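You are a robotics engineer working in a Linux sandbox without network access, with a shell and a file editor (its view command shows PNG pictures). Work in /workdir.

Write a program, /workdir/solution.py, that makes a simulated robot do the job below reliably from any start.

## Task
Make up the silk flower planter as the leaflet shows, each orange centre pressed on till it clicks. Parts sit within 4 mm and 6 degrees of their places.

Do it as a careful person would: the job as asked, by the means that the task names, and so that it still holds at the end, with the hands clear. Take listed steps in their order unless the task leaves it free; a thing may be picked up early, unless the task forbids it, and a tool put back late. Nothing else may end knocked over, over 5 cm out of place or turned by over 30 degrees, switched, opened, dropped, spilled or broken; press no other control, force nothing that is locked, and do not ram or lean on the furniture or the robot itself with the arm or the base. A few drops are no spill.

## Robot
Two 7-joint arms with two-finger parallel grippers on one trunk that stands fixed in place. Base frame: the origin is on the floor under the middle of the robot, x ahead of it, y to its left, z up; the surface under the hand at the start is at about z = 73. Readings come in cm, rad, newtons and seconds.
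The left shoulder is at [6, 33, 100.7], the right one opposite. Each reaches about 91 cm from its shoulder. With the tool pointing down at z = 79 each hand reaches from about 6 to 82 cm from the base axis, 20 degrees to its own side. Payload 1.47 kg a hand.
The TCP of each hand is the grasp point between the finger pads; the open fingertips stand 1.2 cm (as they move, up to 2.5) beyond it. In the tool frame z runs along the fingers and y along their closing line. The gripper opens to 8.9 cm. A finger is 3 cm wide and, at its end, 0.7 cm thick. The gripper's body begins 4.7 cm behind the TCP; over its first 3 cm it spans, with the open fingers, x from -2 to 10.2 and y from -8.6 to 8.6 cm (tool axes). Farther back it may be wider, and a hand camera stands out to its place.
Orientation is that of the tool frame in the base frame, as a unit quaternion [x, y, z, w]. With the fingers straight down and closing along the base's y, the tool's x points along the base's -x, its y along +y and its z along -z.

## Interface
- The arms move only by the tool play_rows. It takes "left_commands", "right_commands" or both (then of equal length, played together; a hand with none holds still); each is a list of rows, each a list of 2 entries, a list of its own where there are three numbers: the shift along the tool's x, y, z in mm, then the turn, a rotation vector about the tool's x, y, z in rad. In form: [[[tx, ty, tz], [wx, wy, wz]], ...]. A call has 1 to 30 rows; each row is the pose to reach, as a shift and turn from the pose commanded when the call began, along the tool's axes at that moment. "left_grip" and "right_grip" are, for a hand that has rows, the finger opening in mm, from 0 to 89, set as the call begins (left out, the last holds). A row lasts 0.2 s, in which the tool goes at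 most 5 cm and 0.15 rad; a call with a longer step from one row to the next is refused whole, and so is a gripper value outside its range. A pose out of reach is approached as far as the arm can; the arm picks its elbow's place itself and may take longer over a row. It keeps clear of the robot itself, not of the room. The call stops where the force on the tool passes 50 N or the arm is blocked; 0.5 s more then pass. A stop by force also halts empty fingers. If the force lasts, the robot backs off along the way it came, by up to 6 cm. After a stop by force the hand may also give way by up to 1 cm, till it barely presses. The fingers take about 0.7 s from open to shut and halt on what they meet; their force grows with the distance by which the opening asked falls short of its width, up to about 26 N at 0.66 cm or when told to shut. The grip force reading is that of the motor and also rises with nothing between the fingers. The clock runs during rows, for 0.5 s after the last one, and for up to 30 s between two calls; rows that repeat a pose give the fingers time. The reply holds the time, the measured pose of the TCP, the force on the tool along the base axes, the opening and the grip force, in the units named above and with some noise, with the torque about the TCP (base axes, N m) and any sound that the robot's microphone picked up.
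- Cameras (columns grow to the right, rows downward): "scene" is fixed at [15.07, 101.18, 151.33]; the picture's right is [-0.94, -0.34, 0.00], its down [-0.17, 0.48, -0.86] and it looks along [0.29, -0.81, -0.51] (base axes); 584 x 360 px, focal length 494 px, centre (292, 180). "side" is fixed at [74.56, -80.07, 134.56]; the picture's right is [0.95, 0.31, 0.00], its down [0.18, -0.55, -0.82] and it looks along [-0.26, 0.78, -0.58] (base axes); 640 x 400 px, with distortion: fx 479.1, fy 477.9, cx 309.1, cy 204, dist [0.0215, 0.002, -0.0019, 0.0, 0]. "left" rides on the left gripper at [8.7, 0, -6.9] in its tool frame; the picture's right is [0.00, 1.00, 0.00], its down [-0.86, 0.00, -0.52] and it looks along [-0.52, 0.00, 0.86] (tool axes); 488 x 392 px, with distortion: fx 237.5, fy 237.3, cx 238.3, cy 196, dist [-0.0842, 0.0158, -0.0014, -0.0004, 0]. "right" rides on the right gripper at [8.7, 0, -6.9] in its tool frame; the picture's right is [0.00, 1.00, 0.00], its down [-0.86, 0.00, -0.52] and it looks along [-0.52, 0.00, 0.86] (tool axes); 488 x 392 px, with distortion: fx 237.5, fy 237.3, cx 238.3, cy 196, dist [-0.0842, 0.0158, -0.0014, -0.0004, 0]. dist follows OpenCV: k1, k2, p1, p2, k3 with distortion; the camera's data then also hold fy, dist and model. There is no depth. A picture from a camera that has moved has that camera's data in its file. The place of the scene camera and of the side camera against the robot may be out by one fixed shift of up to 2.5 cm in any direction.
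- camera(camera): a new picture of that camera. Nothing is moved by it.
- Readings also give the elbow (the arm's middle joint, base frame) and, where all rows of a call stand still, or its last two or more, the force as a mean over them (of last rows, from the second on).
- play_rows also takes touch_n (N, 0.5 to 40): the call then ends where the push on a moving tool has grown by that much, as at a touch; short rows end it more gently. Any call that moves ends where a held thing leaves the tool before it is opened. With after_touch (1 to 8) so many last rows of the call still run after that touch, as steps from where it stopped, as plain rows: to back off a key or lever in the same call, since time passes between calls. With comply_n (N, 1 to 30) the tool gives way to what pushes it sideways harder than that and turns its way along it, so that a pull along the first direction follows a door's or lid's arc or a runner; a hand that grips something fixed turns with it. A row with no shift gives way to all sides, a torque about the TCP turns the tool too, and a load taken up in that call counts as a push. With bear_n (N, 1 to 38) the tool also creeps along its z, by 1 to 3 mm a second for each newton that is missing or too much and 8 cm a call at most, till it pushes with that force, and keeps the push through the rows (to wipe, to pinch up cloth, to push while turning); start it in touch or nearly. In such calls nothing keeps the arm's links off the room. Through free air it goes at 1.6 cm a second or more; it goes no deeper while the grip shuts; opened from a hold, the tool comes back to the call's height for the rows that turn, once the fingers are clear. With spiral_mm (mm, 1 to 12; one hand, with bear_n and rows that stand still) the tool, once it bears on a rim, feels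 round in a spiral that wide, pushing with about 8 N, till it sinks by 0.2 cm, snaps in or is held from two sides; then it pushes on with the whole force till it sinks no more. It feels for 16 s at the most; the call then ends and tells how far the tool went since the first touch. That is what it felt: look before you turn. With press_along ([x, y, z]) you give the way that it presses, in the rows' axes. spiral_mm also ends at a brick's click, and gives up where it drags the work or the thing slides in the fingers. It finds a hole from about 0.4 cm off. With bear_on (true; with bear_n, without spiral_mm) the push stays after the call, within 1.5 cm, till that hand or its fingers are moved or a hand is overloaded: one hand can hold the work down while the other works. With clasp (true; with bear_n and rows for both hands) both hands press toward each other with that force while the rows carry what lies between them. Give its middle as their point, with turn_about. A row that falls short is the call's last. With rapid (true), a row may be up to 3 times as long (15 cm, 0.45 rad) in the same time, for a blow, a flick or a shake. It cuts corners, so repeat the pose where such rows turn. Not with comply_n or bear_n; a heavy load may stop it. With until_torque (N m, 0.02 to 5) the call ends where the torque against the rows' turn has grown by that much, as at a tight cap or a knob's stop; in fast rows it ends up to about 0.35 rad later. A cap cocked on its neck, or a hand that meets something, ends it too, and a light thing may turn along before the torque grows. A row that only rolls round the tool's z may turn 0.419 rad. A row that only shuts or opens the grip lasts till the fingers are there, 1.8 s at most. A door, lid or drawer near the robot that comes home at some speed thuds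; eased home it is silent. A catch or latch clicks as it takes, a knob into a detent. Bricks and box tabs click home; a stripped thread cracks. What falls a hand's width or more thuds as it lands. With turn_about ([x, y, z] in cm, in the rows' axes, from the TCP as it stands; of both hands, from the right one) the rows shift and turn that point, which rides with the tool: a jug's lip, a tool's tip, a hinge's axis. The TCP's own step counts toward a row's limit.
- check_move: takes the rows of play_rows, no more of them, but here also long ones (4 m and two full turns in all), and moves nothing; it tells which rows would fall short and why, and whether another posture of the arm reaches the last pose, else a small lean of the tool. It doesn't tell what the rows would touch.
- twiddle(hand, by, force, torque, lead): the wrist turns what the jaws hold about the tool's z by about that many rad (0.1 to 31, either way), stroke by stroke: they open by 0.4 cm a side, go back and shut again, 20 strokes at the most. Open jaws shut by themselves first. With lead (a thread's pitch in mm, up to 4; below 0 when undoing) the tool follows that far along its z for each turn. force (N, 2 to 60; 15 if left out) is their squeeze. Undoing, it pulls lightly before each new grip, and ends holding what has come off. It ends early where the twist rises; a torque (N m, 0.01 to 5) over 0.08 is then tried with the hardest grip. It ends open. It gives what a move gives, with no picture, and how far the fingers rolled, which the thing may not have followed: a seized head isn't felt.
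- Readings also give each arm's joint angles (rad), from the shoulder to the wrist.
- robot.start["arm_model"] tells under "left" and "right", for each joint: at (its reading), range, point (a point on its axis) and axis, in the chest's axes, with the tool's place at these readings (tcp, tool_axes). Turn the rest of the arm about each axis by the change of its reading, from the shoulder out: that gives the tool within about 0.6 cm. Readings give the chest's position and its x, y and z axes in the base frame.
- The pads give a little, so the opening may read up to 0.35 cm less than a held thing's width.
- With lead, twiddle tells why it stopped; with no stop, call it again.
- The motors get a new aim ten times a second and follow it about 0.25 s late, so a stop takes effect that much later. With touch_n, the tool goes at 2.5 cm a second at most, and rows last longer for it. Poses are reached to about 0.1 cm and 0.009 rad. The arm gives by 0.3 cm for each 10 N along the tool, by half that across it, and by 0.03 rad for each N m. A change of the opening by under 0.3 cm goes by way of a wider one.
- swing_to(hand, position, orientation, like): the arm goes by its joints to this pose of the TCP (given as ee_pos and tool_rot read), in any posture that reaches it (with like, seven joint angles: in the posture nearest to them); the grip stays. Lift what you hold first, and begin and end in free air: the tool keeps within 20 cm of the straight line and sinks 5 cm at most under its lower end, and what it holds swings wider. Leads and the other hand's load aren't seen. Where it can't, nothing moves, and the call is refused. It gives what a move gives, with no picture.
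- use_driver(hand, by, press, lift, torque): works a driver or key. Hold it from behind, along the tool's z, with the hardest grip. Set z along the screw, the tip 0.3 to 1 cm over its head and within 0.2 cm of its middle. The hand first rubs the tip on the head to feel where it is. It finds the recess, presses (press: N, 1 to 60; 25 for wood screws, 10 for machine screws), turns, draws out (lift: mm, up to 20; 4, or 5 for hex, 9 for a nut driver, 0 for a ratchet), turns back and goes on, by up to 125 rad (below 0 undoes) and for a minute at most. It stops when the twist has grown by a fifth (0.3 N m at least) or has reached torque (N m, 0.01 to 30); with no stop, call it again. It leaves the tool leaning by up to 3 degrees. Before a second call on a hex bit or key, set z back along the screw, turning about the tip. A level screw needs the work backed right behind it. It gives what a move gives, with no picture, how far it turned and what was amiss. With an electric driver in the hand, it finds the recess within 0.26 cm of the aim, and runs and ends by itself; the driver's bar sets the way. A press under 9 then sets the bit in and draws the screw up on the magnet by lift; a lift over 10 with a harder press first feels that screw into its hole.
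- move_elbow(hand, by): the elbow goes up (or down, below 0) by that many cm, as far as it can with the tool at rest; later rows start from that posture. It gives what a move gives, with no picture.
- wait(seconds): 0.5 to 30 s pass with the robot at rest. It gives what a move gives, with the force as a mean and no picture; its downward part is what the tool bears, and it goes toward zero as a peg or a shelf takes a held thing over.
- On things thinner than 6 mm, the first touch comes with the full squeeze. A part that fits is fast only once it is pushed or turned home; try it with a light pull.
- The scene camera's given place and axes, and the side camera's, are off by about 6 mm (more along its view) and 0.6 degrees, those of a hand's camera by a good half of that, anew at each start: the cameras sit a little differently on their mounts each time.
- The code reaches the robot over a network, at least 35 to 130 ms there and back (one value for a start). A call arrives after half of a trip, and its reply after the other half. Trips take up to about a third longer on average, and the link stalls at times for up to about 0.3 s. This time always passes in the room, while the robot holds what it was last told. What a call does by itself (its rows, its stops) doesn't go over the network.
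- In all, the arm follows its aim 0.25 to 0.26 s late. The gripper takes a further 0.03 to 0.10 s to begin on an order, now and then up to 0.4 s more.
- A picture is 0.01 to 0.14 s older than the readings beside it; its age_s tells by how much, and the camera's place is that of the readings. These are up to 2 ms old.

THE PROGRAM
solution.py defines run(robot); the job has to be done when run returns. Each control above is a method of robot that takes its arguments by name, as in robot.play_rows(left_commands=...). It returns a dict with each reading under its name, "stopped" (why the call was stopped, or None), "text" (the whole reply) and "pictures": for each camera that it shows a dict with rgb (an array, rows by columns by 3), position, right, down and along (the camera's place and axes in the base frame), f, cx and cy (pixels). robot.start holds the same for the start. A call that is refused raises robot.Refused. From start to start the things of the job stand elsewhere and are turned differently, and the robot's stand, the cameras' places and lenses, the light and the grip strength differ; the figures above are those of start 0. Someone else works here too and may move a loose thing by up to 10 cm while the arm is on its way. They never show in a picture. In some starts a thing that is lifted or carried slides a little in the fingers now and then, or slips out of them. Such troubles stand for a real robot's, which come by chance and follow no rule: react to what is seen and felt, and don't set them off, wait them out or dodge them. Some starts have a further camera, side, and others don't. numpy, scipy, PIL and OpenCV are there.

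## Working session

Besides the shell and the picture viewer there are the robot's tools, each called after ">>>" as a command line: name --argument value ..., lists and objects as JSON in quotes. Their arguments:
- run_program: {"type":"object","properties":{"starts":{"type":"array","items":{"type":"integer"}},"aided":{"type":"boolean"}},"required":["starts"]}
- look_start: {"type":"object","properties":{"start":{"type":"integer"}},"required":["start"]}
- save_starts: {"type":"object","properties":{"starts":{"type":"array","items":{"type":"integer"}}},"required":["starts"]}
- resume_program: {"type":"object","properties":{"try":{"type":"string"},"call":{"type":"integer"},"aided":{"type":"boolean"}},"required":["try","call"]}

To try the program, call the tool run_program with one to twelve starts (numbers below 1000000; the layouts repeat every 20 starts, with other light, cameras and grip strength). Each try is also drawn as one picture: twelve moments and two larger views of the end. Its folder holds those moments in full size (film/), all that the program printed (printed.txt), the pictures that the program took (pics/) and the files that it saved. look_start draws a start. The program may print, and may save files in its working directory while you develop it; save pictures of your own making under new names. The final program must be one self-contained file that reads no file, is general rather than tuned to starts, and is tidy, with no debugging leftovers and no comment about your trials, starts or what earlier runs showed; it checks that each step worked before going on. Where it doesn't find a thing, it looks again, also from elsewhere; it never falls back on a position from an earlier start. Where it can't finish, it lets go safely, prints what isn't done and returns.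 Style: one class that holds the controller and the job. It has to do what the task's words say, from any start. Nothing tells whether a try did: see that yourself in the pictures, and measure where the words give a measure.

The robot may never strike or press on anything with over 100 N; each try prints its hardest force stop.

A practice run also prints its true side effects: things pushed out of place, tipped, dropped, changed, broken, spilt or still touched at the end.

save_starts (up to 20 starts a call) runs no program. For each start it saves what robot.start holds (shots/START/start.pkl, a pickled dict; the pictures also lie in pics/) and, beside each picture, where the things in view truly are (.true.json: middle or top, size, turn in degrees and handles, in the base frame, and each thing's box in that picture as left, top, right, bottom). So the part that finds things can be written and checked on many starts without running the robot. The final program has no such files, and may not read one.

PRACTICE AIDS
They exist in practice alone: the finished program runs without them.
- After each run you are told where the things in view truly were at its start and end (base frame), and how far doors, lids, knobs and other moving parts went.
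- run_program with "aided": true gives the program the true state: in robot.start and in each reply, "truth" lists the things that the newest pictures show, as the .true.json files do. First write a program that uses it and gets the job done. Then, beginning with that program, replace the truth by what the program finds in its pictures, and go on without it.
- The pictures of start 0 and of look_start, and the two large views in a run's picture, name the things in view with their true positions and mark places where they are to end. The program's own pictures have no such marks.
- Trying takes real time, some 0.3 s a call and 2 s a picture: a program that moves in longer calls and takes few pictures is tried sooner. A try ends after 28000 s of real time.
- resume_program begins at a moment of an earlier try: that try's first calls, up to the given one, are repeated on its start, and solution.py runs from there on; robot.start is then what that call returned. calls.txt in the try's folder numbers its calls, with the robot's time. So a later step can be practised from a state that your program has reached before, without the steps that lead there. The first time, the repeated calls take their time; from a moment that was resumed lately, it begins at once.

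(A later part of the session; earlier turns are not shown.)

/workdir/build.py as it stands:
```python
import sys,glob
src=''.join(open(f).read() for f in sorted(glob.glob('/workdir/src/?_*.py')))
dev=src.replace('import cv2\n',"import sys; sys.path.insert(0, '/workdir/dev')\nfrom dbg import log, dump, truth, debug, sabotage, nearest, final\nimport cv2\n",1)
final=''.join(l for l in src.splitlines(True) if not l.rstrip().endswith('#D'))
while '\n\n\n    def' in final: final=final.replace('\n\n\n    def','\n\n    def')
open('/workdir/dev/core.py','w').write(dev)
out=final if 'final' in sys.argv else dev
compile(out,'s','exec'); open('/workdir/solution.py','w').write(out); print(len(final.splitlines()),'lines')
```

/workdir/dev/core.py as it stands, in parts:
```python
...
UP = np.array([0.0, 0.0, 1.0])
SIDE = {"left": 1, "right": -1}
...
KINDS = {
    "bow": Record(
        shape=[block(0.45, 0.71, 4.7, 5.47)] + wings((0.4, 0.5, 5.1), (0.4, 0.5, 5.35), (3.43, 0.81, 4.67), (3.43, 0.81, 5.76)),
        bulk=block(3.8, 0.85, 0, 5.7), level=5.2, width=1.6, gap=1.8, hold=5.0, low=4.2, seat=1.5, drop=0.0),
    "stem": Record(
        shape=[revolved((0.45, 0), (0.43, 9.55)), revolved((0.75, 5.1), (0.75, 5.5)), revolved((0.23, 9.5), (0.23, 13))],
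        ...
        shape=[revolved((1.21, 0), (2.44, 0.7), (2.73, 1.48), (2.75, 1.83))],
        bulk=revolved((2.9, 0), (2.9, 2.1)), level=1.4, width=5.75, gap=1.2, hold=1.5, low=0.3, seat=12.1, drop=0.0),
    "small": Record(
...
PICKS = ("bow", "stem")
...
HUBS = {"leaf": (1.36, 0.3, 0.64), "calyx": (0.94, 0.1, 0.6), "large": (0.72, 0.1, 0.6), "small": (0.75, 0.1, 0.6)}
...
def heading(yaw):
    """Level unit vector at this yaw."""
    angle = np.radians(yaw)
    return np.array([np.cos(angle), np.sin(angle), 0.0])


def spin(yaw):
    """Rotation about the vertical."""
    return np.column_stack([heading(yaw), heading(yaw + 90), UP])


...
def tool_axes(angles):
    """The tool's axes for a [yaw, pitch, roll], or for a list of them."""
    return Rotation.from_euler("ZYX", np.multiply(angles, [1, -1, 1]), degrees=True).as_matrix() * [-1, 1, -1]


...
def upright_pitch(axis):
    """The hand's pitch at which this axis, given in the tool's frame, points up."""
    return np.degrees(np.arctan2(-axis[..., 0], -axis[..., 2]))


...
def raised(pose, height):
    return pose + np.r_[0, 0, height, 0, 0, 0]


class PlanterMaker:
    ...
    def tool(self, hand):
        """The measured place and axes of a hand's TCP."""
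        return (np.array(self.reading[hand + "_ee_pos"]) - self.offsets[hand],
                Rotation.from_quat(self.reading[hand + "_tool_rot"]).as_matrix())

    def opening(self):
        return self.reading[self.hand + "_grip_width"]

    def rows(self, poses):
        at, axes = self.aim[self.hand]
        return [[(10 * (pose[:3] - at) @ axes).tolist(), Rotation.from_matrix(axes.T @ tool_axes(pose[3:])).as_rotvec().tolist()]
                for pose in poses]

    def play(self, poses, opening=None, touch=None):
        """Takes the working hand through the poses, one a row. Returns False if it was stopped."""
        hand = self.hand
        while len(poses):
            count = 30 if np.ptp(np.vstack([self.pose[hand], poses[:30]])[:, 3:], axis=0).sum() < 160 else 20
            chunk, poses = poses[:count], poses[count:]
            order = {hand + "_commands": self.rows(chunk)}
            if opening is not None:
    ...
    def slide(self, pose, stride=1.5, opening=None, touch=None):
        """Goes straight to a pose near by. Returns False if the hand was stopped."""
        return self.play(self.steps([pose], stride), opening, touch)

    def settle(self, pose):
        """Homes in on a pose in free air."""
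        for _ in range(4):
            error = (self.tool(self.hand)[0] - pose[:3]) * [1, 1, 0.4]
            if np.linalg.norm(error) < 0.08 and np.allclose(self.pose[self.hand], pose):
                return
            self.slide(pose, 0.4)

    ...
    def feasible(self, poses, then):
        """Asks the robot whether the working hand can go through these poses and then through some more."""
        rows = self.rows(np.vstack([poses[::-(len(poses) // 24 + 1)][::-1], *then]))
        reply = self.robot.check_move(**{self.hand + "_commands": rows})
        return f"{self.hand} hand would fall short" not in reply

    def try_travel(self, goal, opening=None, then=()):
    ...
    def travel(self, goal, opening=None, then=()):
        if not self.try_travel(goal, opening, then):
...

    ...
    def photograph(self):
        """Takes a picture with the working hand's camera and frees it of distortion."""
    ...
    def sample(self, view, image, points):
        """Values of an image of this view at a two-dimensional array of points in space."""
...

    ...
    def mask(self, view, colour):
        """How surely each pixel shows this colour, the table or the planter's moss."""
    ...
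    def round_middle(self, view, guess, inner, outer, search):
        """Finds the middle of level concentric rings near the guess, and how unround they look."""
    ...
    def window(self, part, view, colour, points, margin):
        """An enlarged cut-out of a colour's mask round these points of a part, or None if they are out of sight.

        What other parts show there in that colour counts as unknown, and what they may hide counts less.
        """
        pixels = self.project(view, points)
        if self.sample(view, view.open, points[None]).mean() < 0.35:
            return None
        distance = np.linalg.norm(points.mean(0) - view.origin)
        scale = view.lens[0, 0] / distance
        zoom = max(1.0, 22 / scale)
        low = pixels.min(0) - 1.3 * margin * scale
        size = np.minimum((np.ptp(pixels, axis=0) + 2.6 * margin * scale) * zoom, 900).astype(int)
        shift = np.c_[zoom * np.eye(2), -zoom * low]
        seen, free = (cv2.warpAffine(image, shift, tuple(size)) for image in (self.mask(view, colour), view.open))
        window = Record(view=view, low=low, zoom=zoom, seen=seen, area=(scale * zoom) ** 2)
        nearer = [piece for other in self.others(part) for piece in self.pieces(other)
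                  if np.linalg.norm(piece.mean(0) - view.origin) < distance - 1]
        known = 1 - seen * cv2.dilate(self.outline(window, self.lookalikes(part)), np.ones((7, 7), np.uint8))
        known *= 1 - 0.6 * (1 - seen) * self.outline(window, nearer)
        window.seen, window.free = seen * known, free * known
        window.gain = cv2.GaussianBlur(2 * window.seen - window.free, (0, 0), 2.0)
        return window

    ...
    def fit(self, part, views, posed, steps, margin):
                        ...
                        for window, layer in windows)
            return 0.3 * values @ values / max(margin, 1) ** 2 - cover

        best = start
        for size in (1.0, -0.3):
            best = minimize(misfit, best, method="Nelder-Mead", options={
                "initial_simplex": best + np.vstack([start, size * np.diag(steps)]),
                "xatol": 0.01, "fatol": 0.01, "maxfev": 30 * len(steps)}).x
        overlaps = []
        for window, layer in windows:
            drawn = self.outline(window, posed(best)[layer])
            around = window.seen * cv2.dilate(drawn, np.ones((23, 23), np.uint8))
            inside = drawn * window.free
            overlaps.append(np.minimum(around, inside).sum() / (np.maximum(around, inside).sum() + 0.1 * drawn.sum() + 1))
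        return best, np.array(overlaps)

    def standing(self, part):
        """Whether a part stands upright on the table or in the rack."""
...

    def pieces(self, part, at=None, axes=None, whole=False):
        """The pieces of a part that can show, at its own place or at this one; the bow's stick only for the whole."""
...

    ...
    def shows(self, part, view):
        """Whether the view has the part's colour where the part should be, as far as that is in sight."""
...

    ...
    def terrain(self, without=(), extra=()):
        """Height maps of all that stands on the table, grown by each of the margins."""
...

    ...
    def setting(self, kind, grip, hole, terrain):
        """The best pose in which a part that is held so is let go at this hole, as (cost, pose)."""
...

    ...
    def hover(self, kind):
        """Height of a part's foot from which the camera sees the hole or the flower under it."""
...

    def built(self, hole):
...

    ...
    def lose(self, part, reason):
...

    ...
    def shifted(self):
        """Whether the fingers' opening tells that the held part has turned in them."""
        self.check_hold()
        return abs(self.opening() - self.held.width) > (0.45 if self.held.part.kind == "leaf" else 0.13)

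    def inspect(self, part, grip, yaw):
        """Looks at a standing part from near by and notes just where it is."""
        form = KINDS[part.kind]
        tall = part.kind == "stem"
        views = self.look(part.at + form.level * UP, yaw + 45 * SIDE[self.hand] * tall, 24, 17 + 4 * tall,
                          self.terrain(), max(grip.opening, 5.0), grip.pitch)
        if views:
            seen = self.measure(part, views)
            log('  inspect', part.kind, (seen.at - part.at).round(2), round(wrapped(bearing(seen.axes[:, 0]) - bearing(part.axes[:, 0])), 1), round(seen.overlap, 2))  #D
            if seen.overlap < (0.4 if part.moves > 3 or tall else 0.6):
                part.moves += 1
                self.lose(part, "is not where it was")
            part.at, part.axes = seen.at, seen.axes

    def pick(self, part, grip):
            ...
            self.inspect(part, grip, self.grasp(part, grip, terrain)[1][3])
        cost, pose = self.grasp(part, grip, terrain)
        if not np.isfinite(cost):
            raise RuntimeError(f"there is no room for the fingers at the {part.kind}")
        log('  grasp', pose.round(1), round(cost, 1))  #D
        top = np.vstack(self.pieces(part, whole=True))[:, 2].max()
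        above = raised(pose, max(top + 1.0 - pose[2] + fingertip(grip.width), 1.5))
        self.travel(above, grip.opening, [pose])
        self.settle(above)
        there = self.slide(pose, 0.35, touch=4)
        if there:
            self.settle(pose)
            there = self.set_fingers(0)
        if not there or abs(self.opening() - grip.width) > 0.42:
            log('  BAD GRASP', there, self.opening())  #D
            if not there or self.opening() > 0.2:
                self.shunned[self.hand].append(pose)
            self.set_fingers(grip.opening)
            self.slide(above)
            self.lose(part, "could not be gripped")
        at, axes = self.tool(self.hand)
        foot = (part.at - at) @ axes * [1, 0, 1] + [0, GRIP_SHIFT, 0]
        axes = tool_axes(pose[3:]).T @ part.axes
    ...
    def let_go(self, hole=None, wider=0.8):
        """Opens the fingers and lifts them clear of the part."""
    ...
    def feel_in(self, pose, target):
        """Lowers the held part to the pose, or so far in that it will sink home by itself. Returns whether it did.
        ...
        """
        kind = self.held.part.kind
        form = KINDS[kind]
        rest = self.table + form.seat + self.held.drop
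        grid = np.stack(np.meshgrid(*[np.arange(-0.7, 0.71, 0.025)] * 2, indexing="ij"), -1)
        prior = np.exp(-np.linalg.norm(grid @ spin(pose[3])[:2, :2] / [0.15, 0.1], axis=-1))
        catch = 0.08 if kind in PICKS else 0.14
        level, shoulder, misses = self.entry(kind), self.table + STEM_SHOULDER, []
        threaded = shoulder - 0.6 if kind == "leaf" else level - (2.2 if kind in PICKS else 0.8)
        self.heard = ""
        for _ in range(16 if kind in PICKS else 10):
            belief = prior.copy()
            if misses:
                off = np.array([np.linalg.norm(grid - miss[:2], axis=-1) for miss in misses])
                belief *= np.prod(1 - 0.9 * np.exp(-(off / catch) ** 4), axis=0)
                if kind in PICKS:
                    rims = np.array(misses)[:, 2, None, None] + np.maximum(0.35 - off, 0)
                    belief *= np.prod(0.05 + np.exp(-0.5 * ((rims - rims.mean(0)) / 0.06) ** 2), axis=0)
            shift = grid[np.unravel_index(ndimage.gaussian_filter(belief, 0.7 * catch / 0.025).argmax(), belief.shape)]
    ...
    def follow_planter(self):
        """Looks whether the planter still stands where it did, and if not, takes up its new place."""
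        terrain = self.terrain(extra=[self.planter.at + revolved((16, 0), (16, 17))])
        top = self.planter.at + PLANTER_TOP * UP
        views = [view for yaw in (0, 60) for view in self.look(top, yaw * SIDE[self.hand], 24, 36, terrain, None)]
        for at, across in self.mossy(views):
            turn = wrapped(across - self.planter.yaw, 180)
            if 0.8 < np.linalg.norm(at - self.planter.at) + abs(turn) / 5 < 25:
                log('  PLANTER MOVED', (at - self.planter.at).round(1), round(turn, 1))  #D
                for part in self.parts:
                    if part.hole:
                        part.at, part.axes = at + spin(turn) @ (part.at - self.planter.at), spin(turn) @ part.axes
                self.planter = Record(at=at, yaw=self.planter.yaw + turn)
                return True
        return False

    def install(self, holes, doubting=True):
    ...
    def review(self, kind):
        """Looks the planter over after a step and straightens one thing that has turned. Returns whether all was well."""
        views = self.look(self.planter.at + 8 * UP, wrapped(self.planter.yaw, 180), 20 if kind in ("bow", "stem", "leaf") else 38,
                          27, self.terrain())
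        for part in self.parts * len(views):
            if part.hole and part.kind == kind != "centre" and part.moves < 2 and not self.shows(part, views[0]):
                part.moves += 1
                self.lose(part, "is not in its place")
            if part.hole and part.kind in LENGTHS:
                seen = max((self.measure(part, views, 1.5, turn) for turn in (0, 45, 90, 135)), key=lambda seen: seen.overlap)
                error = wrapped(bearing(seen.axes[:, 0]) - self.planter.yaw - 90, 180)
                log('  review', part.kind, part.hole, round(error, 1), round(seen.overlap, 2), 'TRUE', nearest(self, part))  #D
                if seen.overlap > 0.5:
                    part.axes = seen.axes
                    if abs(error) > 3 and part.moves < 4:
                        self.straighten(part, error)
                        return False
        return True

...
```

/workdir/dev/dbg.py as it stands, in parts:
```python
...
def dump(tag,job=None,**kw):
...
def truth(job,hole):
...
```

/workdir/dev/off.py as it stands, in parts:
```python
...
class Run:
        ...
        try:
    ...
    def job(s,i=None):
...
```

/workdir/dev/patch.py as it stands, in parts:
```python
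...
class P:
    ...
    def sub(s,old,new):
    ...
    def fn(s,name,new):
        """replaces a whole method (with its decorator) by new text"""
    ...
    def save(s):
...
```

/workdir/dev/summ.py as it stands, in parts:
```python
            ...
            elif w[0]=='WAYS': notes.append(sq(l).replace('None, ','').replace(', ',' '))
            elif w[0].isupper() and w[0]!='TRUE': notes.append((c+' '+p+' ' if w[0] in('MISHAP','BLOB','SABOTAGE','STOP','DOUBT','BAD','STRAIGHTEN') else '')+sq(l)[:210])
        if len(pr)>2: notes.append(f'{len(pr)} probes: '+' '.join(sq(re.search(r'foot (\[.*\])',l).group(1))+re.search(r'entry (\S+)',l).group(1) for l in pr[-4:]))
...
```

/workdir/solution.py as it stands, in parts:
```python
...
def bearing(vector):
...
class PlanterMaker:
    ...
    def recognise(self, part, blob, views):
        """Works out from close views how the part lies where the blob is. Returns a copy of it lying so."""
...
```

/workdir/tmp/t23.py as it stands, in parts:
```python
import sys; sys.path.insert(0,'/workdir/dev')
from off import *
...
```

View /workdir/tmp/a.png

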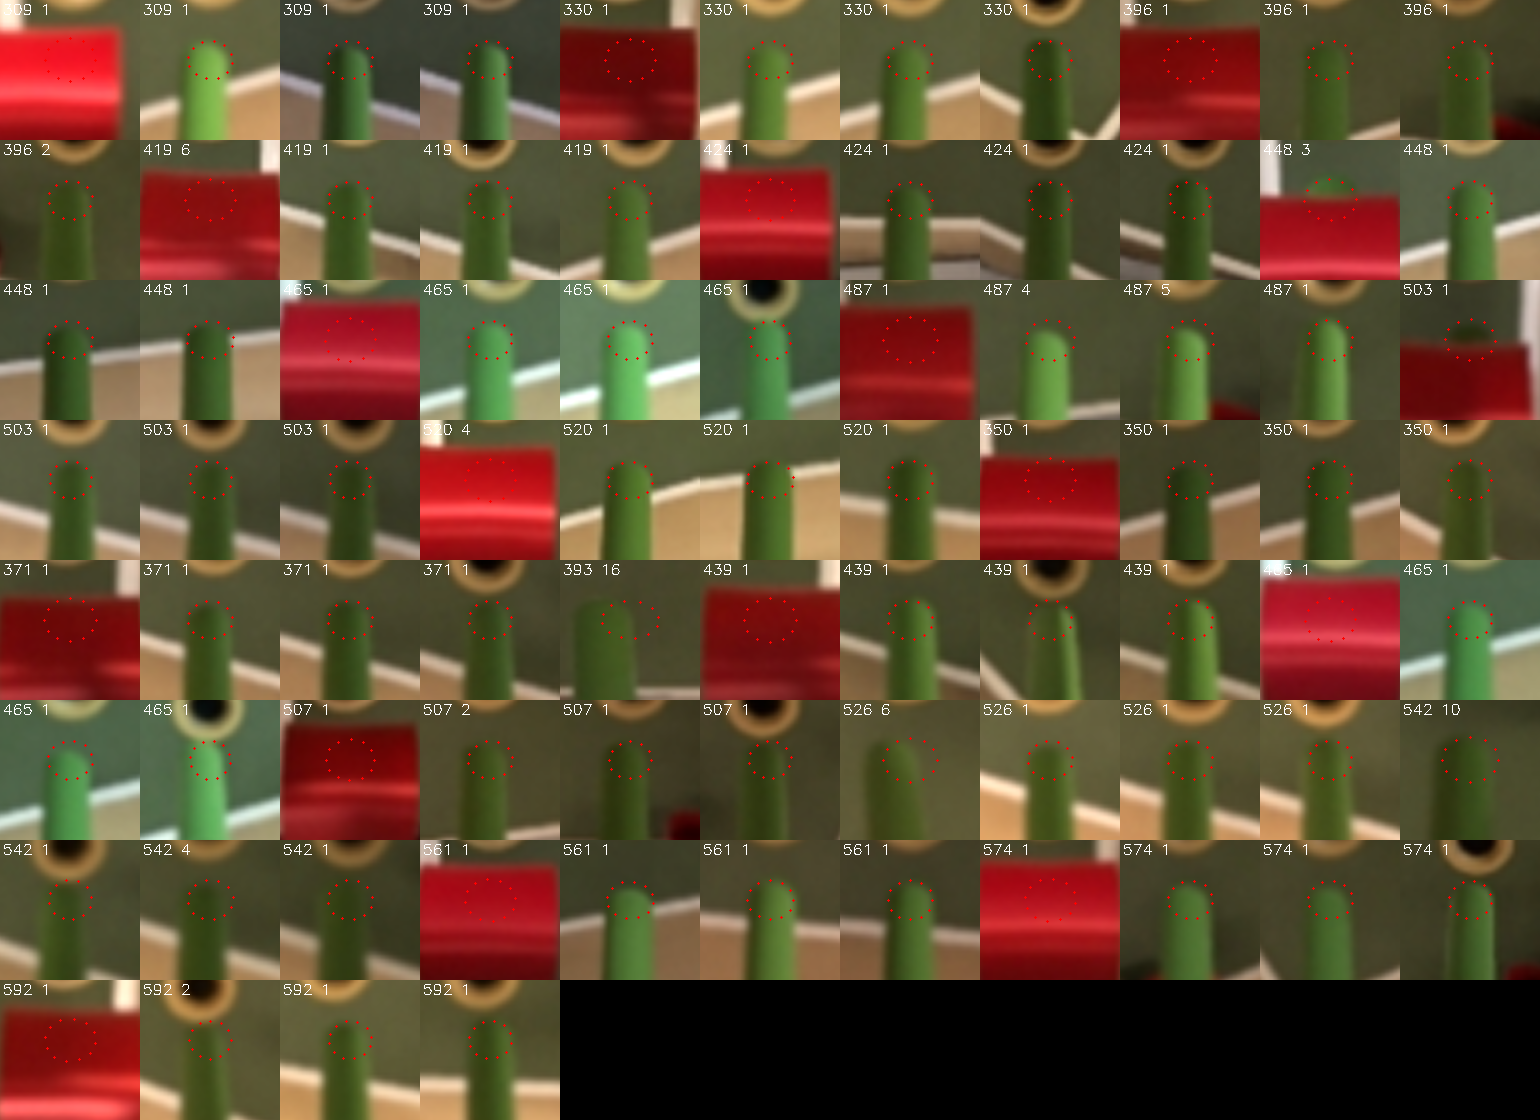

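```bash
cd /workdir; export OMP_NUM_THREADS=1 OPENBLAS_NUM_THREADS=1; cp -r src tmp/src_v4; cat > tmp/p50.py <<'E'
import sys; sys.path.insert(0,'/workdir/dev')
from patch import P
p=P()
p.fn('rows','''
    def rows(self, poses):
        """The poses as shifts and turns from the commanded pose; the turn grows on past a half turn."""
        at, axes = self.aim[self.hand]
        rows, last = [], np.zeros(3)
        for pose in poses:
            turn = Rotation.from_matrix(axes.T @ tool_axes(pose[3:])).as_rotvec()
            other = turn * (1 - 2 * np.pi / max(np.linalg.norm(turn), 1e-6))
            last = other if np.linalg.norm(other - last) < np.linalg.norm(turn - last) else turn
            rows.append([(10 * (pose[:3] - at) @ axes).tolist(), last.tolist()])
        return rows
''')
p.sub('''        reply = self.robot.check_move(**{self.hand + "_commands": rows})
        return f"{self.hand} hand would fall short" not in reply
''','''        try:
            return f"{self.hand} hand would fall short" not in self.robot.check_move(**{self.hand + "_commands": rows})
        except self.robot.Refused:
            log('  CHECK REFUSED')  #D
            return True
''')
# overlap per view
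p.sub('''        overlaps = []
        for window, layer in windows:
''','''        sums = {id(window.view): np.zeros(2) for window, _ in windows}
        for window, layer in windows:
''')
p.sub('''            overlaps.append(np.minimum(around, inside).sum() / (np.maximum(around, inside).sum() + 0.1 * drawn.sum() + 1))
        return best, np.array(overlaps)
''','''            both, either = np.minimum(around, inside).sum(), np.maximum(around, inside).sum()
            sums[id(window.view)] += np.array([both, either + 0.1 * drawn.sum() + 1]) / window.area
        return best, np.array([both / either for both, either in sums.values()])
''')
p.sub('''        seen, free = (cv2.warpAffine(image, shift, tuple(size)) for image in (self.mask(view, colour), view.open))
''','''        free = view.open if colour == part.colour else view.open - self.mask(view, part.colour)
        seen, free = (cv2.warpAffine(image, shift, tuple(size)) for image in (self.mask(view, colour), free))
''')
p.fn('shows','''
    def share(self, part, view, colour):
        """How much of the place where a part should be shows this colour, or NaN if that is out of sight."""
        piece = self.pieces(part)[0]
        points = (0.4 * piece.mean(0) + 0.6 * piece)[None]
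        in_sight = self.sample(view, view.open, points).sum()
        return self.sample(view, self.mask(view, colour), points).sum() / in_sight if in_sight > 2 else np.nan
''')
p.sub('''            if part.hole and part.kind == kind != "centre" and part.moves < 2 and not self.shows(part, views[0]):
''','''            if part.hole and part.kind == kind != "centre" and part.moves < 2 and self.share(part, views[0], part.colour) < 0.3:
''')
p.sub('''                    if abs(error) > 3 and part.moves < 4:
''','''                    if abs(error) > (3 if part.kind == kind else 4.5) and part.moves < 4:
''')
p.sub('''        part.moves += 1
        log('  STRAIGHTEN\'''','''        part.moves += 1 if np.isfinite(cost) else 4
        log('  STRAIGHTEN\'''')
p.sub('''> (0.45 if self.held.part.kind == "leaf" else 0.13)''','''> (0.45 if self.held.part.kind in HUBS else 0.13)''')
p.sub('level=1.4, width=5.75,','level=1.4, width=5.65,')
p.sub('width=5.65, gap=1.2,','width=5.65, gap=1.3,')
p.sub('''        self.settle(above)
        there = self.slide(pose, 0.35, touch=4)
''','''        self.settle(above)
        view = self.photograph()
        log('  last look', round(self.share(part, view, part.colour), 2), round(self.share(part, view, "table"), 2))  #D
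        if self.share(part, view, "table") > 0.5 + self.share(part, view, part.colour):
            self.lose(part, "is not where it was")
        there = self.slide(pose, 0.35, touch=4)
''')
p.sub('level - (2.2 if kind in PICKS else 0.8)','level - (1.3 if kind in PICKS else 0.8)')
p.sub('for _ in range(16 if kind in PICKS else 10):','for _ in range(18 if kind in (*PICKS, "leaf") else 10):')
p.sub('if 0.8 < np.linalg.norm(at - self.planter.at) + abs(turn) / 5 < 25:','if 1.5 < np.linalg.norm(at - self.planter.at) + abs(turn) / 5 < 25:')
p.fn('install','''
    def slip(self, view):
        """How far the held part's foot shows from where it should be, as far as the view tells that."""
        kind, foot, axes = self.held.part.kind, self.foot(), self.tool(self.hand)[1]
        if kind in PICKS:
            across = np.linspace(-1.1, 1.1, 89)
            points = foot + np.linspace(0.4, 1.4, 11)[:, None, None] * UP + across[:, None] * axes[:, 1]
            stick = self.sample(view, self.mask(view, "green"), points).mean(0)
            return 0.85 * axes[:, 1] * (across @ stick / stick.sum() if 0.28 < stick.mean() < 0.46 else 0)
        if kind not in HUBS:
            return np.zeros(3)
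        guess = foot + HUBS[kind][0] * UP
        middle, unround = self.round_middle(view, guess, *HUBS[kind][1:], 0.3)
        if kind == "leaf":
            ahead = heading(self.pose[self.hand][3])
            return 0.8 * ahead * ((middle - guess) @ ahead) * (unround < 0.55)
        return (middle - guess) * (unround < 0.3)

    def install(self, holes, doubting=True):
        """Puts the held part in the one of these holes that it reaches best, or leaves it in the hand."""
        held = self.held
        kind, form = held.part.kind, KINDS[held.part.kind]
        settings = [(*self.setting(kind, held, hole, self.terrain(self.built(hole))), hole) for hole in holes]
        cost, pose, hole = min(settings, key=lambda setting: setting[0])
        if not np.isfinite(cost) or abs(held.pitch) > 70:
            return
        log('  setting', hole, pose.round(1), round(cost, 1))  #D
        self.travel(raised(pose, self.hover(kind) - self.table - form.seat - held.drop), then=[pose])
        if self.shifted():
            raise RuntimeError(f"the {kind} has shifted in the fingers")
        view = self.photograph()
        dump('hover', part=held.part, job=self)  #D
        if kind in PICKS:
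            target, unround = self.round_middle(view, self.hole(hole), 0.6, 1.15, 0.45)
            log('  ring', (target - self.hole(hole)).round(2), round(unround, 2))  #D
            if unround > 0.3 and doubting:
                log('  DOUBT')  #D
                self.follow_planter()
                return self.install(holes, False)
            target = self.hole(hole) if unround > 0.3 else target
        else:
            target = min(self.built(hole), key=lambda part: part.at[2]).at
        slip = self.slip(view)
        log('  slip', (slip @ spin(pose[3])).round(2), 'w', self.opening())  #D
        held.foot = held.foot + slip @ self.tool(self.hand)[1]
        pose[:3] += (target - self.hole(hole)) * [1, 1, 0] - slip
        if not self.feel_in(pose, target):
            held.sure = False
            raise RuntimeError(f"the {kind} would not go into its place")
        self.let_go(hole)
        held.part.at[:2], held.part.moves = target[:2], 0
        self.shunned = {hand: [] for hand in SIDE}
        truth(self, hole)  #D
        dump('after', part=held.part, job=self)  #D
''')
p.sub('''                self.planter = Record(at=at, yaw=self.planter.yaw + turn)
                return True
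        return False
''','''                self.planter = Record(at=at, yaw=self.planter.yaw + turn)
                return
''')
p.save()
E
python tmp/p50.py; python dev/lint.py; cat dev/summ.py; cat tmp/t23.py
```

```text
CompletedProcess(args=['python', '/workdir/build.py'], returncode=0, stdout='1557 lines\n', stderr='')
undefined self. set() unused methods set()
undefined names set() unused set()
long lines [1266]
import sys,re,glob,os
import numpy as np
def sq(s): return re.sub(r'np\.float\d+\(([^)]*)\)',r'\1',re.sub(r' +',' ',s)).replace('[ ','[').replace(' ]',']').strip()
for run in sorted(sum([glob.glob('/workdir/runs/'+a+'*') for a in sys.argv[1:]],[])):
    L=open(run+'/log.txt').read().split('\n'); blocks=[[('survey','','')]]; pic=call=t=''
    for l in L:
        if l.startswith('  #'):
            w=l.split(); call=w[0]
            if w[1].startswith('pic'): pic=w[1]
            elif w[1]=='check': blocks[-1].append(('  CHECK '+(re.search(r'\(row \d+: ([^;(]*)',l) or [0,l[-80:]])[1],call,pic))
            else:
                t=w[1]; rest=re.sub(r'\{.*\}','',l.split(' w ')[1]).split(None,1)
                if len(rest)>1 and 'stopped' in rest[1] and 'touch' not in rest[1][:45]: blocks[-1].append(('  STOP '+rest[1][:110],call,pic))
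            continue
        if l.startswith('PLAN '): blocks.append([])
        blocks[-1].append((l,call,pic))
    print('==',run[14:],call,t,len(blocks)-1,'plans |',sq(open(run+'/printed.txt').read()[-300:].replace('\n',' ')))
    for b in blocks:
        notes=[]; pr=[l for l,_,_ in b if 'probe' in l]
        for l,c,p in b[1:]:
            w=l.split()
            if not w: continue
            if w[0]=='review':
                if abs(float(w[3]))>3 or float(w[4])<0.6: notes.append(p+' '+sq(l))
            elif w[0]=='hub':
                v=[float(x) for x in re.search(r'\[([^\]]*)\]',l).group(1).split()]
                if np.abs(v).max()>0.2 or 9>float(l.split(']')[1].split()[0])>=0.3: notes.append(p+' '+sq(l))
            elif w[0]=='push':
                if float(w[1])>12: notes.append(sq(l))
            elif w[0]=='WAYS': notes.append(sq(l).replace('None, ','').replace(', ',' '))
            elif w[0].isupper() and w[0]!='TRUE': notes.append((c+' '+p+' ' if w[0] in('MISHAP','BLOB','SABOTAGE','STOP','DOUBT','BAD','STRAIGHTEN') else '')+sq(l)[:210])
        if len(pr)>2: notes.append(f'{len(pr)} probes: '+' '.join(sq(re.search(r'foot (\[.*\])',l).group(1))+re.search(r'entry (\S+)',l).group(1) for l in pr[-4:]))
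        if notes: print(' ',b[0][1],sq(b[0][0])[5:70],'|',' | '.join(dict.fromkeys(notes))[:int(os.environ.get('W',700))])
import sys; sys.path.insert(0,'/workdir/dev')
from off import *
r=Run('015_start66')
for i,d in enumerate(r.D):
    if d[0]!='drop': continue
    kw=d[4]; j=r.job(i); part=kw['part']; n0,n1,n2=kw['pics']
    if n2==n1: print(part.kind,'no close views'); continue
    j.parts=[p for p in j.parts if p is not part]+[part]; part.lost=True; part.moves=0; part.hole=None
    t0=time.time()
    far=[r.view(j,k) for k in range(n0,n1)]; close=[r.view(j,k) for k in range(n1,n2)]
    B=j.blobs(part,far); t=kw['t']
    print('---',part.kind,part.colour,n1,n2,'true',t and (t['centre'],t['foot_top_z'],t['yaw'],t['tilt']),'blobs',[(b.mean(0).round(1).tolist(),len(b)) for b in B[:3]])
    if B:
        f=j.recognise(part,B[0],close); print('   ',f.at,'axis',f.axes[:,2],'yaw',round(bearing(f.axes[:,0])),f.hole,round(f.overlap,2),round(time.time()-t0,1),'s')
```

```bash
cd /workdir; export OMP_NUM_THREADS=1 OPENBLAS_NUM_THREADS=1; sed -i "s/elif w\[0\]=='hub':/elif w[0]=='last':\n                if not float(w[2])>0.4 or float(w[3])>0.2: notes.append(p+' '+sq(l))\n            elif w[0]=='slip':/; s/if np.abs(v).max()>0.2 or 9>float(l.split('\]')\[1\].split()\[0\])>=0.3:/if np.abs(v).max()>0.2:/" dev/summ.py; cat > tmp/t41.py <<'E'
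import sys; sys.path.insert(0,'/workdir/dev')
from off import *
for nm in sys.argv[1:]:
  r=Run(nm)
  for i,(tag,call,npic,st,kw) in enumerate(r.D):
    if tag!='examine' or kw['n']<2: continue
    j=r.job(i); part=kw['part']; close=[r.view(j,k) for k in range(npic-kw['n'],npic)]
    t0=time.time(); f=j.recognise(part,kw['blob'],close); print(nm,npic,part.kind,f.at,'axis',f.axes[:,2],'yaw',round(bearing(f.axes[:,0])),f.hole,round(f.overlap,2),round(time.time()-t0,1),'s')
E
python tmp/t41.py 018_start393; awk 'length>140' solution.py | grep -v '#D'; cat dev/cfg.json
```

```text
  WAYS [(90, 0.8, None, 0.66), (180, 5.8, None, 0.47), (90, 0.8, None, 0.44), (0, 0.0, None, 0.13), (180, 5.8, None, 0.47), (84, 0.3, None, 0.68)]
018_start393 57 bow [ 36.99 -17.27  73.34] axis [-0.9   0.43  0.1 ] yaw -116 None 0.68 2.5 s
  WAYS [(0, 0.0, None, 0.79), (180, 10.3, None, 0.66), (90, 5.1, None, 0.49), (90, 5.1, None, 0.49), (0, 0.0, None, 0.79), (0, 0.0, None, 0.79)]
018_start393 63 bow [ 40.57 -19.36  73.01] axis [0. 0. 1.] yaw -179 None 0.79 3.1 s
  WAYS [(30, 0.0, None, 0.14), (0, 0.0, None, 0.09), (180, 5.8, None, 0.06), (90, 8.2, None, 0.04), (0, 0.0, None, 0.09), (163, 6.5, None, 0.12)]
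018_start393 70 bow [ 62.04 -11.32  73.01] axis [0. 0. 1.] yaw -73 None 0.09 6.7 s
  WAYS [(180, 5.8, None, 0.09), (143, 6.7, None, 0.07), (37, 0.0, None, 0.07), (0, 0.0, None, 0.06), (180, 5.8, None, 0.09), (178, 5.8, None, 0.09)]
018_start393 79 bow [64.21  9.86 78.77] axis [-0. -0. -1.] yaw -86 None 0.09 7.1 s
  WAYS [(0, 0.0, None, 0.79), (180, 10.3, None, 0.66), (90, 5.1, None, 0.49), (90, 5.1, None, 0.49), (0, 0.0, None, 0.79), (0, 0.0, None, 0.79)]
018_start393 85 bow [ 40.57 -19.37  73.01] axis [0. 0. 1.] yaw -179 None 0.79 2.7 s
  WAYS [(33, 0.0, None, 0.15), (180, 5.8, None, 0.09), (0, 0.0, None, 0.09), (90, 8.2, None, 0.04), (180, 5.8, None, 0.09), (172, 7.9, None, 0.28)]
018_start393 92 bow [ 64.47 -13.7   80.87] axis [-0.13  0.04 -0.99] yaw -85 None 0.28 5.2 s
        self.held = Record(part=part, hand=self.hand, foot=foot, axes=axes, pitch=upright_pitch(axes[:, 2]), turn=grip.turn * (not grip.wing),
{"p":{},"each":1,"tilt":[15,45]}
```

```bash
cd /workdir; export OMP_NUM_THREADS=1 OPENBLAS_NUM_THREADS=1; python - <<'E'
import sys; sys.path.insert(0,'/workdir/dev')
from patch import P
p=P()
p.sub('''pitch=upright_pitch(axes[:, 2]), turn=grip.turn * (not grip.wing),
                           width=self.opening(), opening=grip.opening, sure=self.standing(part),
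                           drop=''','''pitch=upright_pitch(axes[:, 2]),
                           turn=grip.turn * (not grip.wing), width=self.opening(), opening=grip.opening,
                           sure=self.standing(part), drop=''')
p.save()
E
python dev/lint.py
```

```text
CompletedProcess(args=['python', '/workdir/build.py'], returncode=0, stdout='1557 lines\n', stderr='')
undefined self. set() unused methods set()
undefined names set() unused set()
long lines []
```

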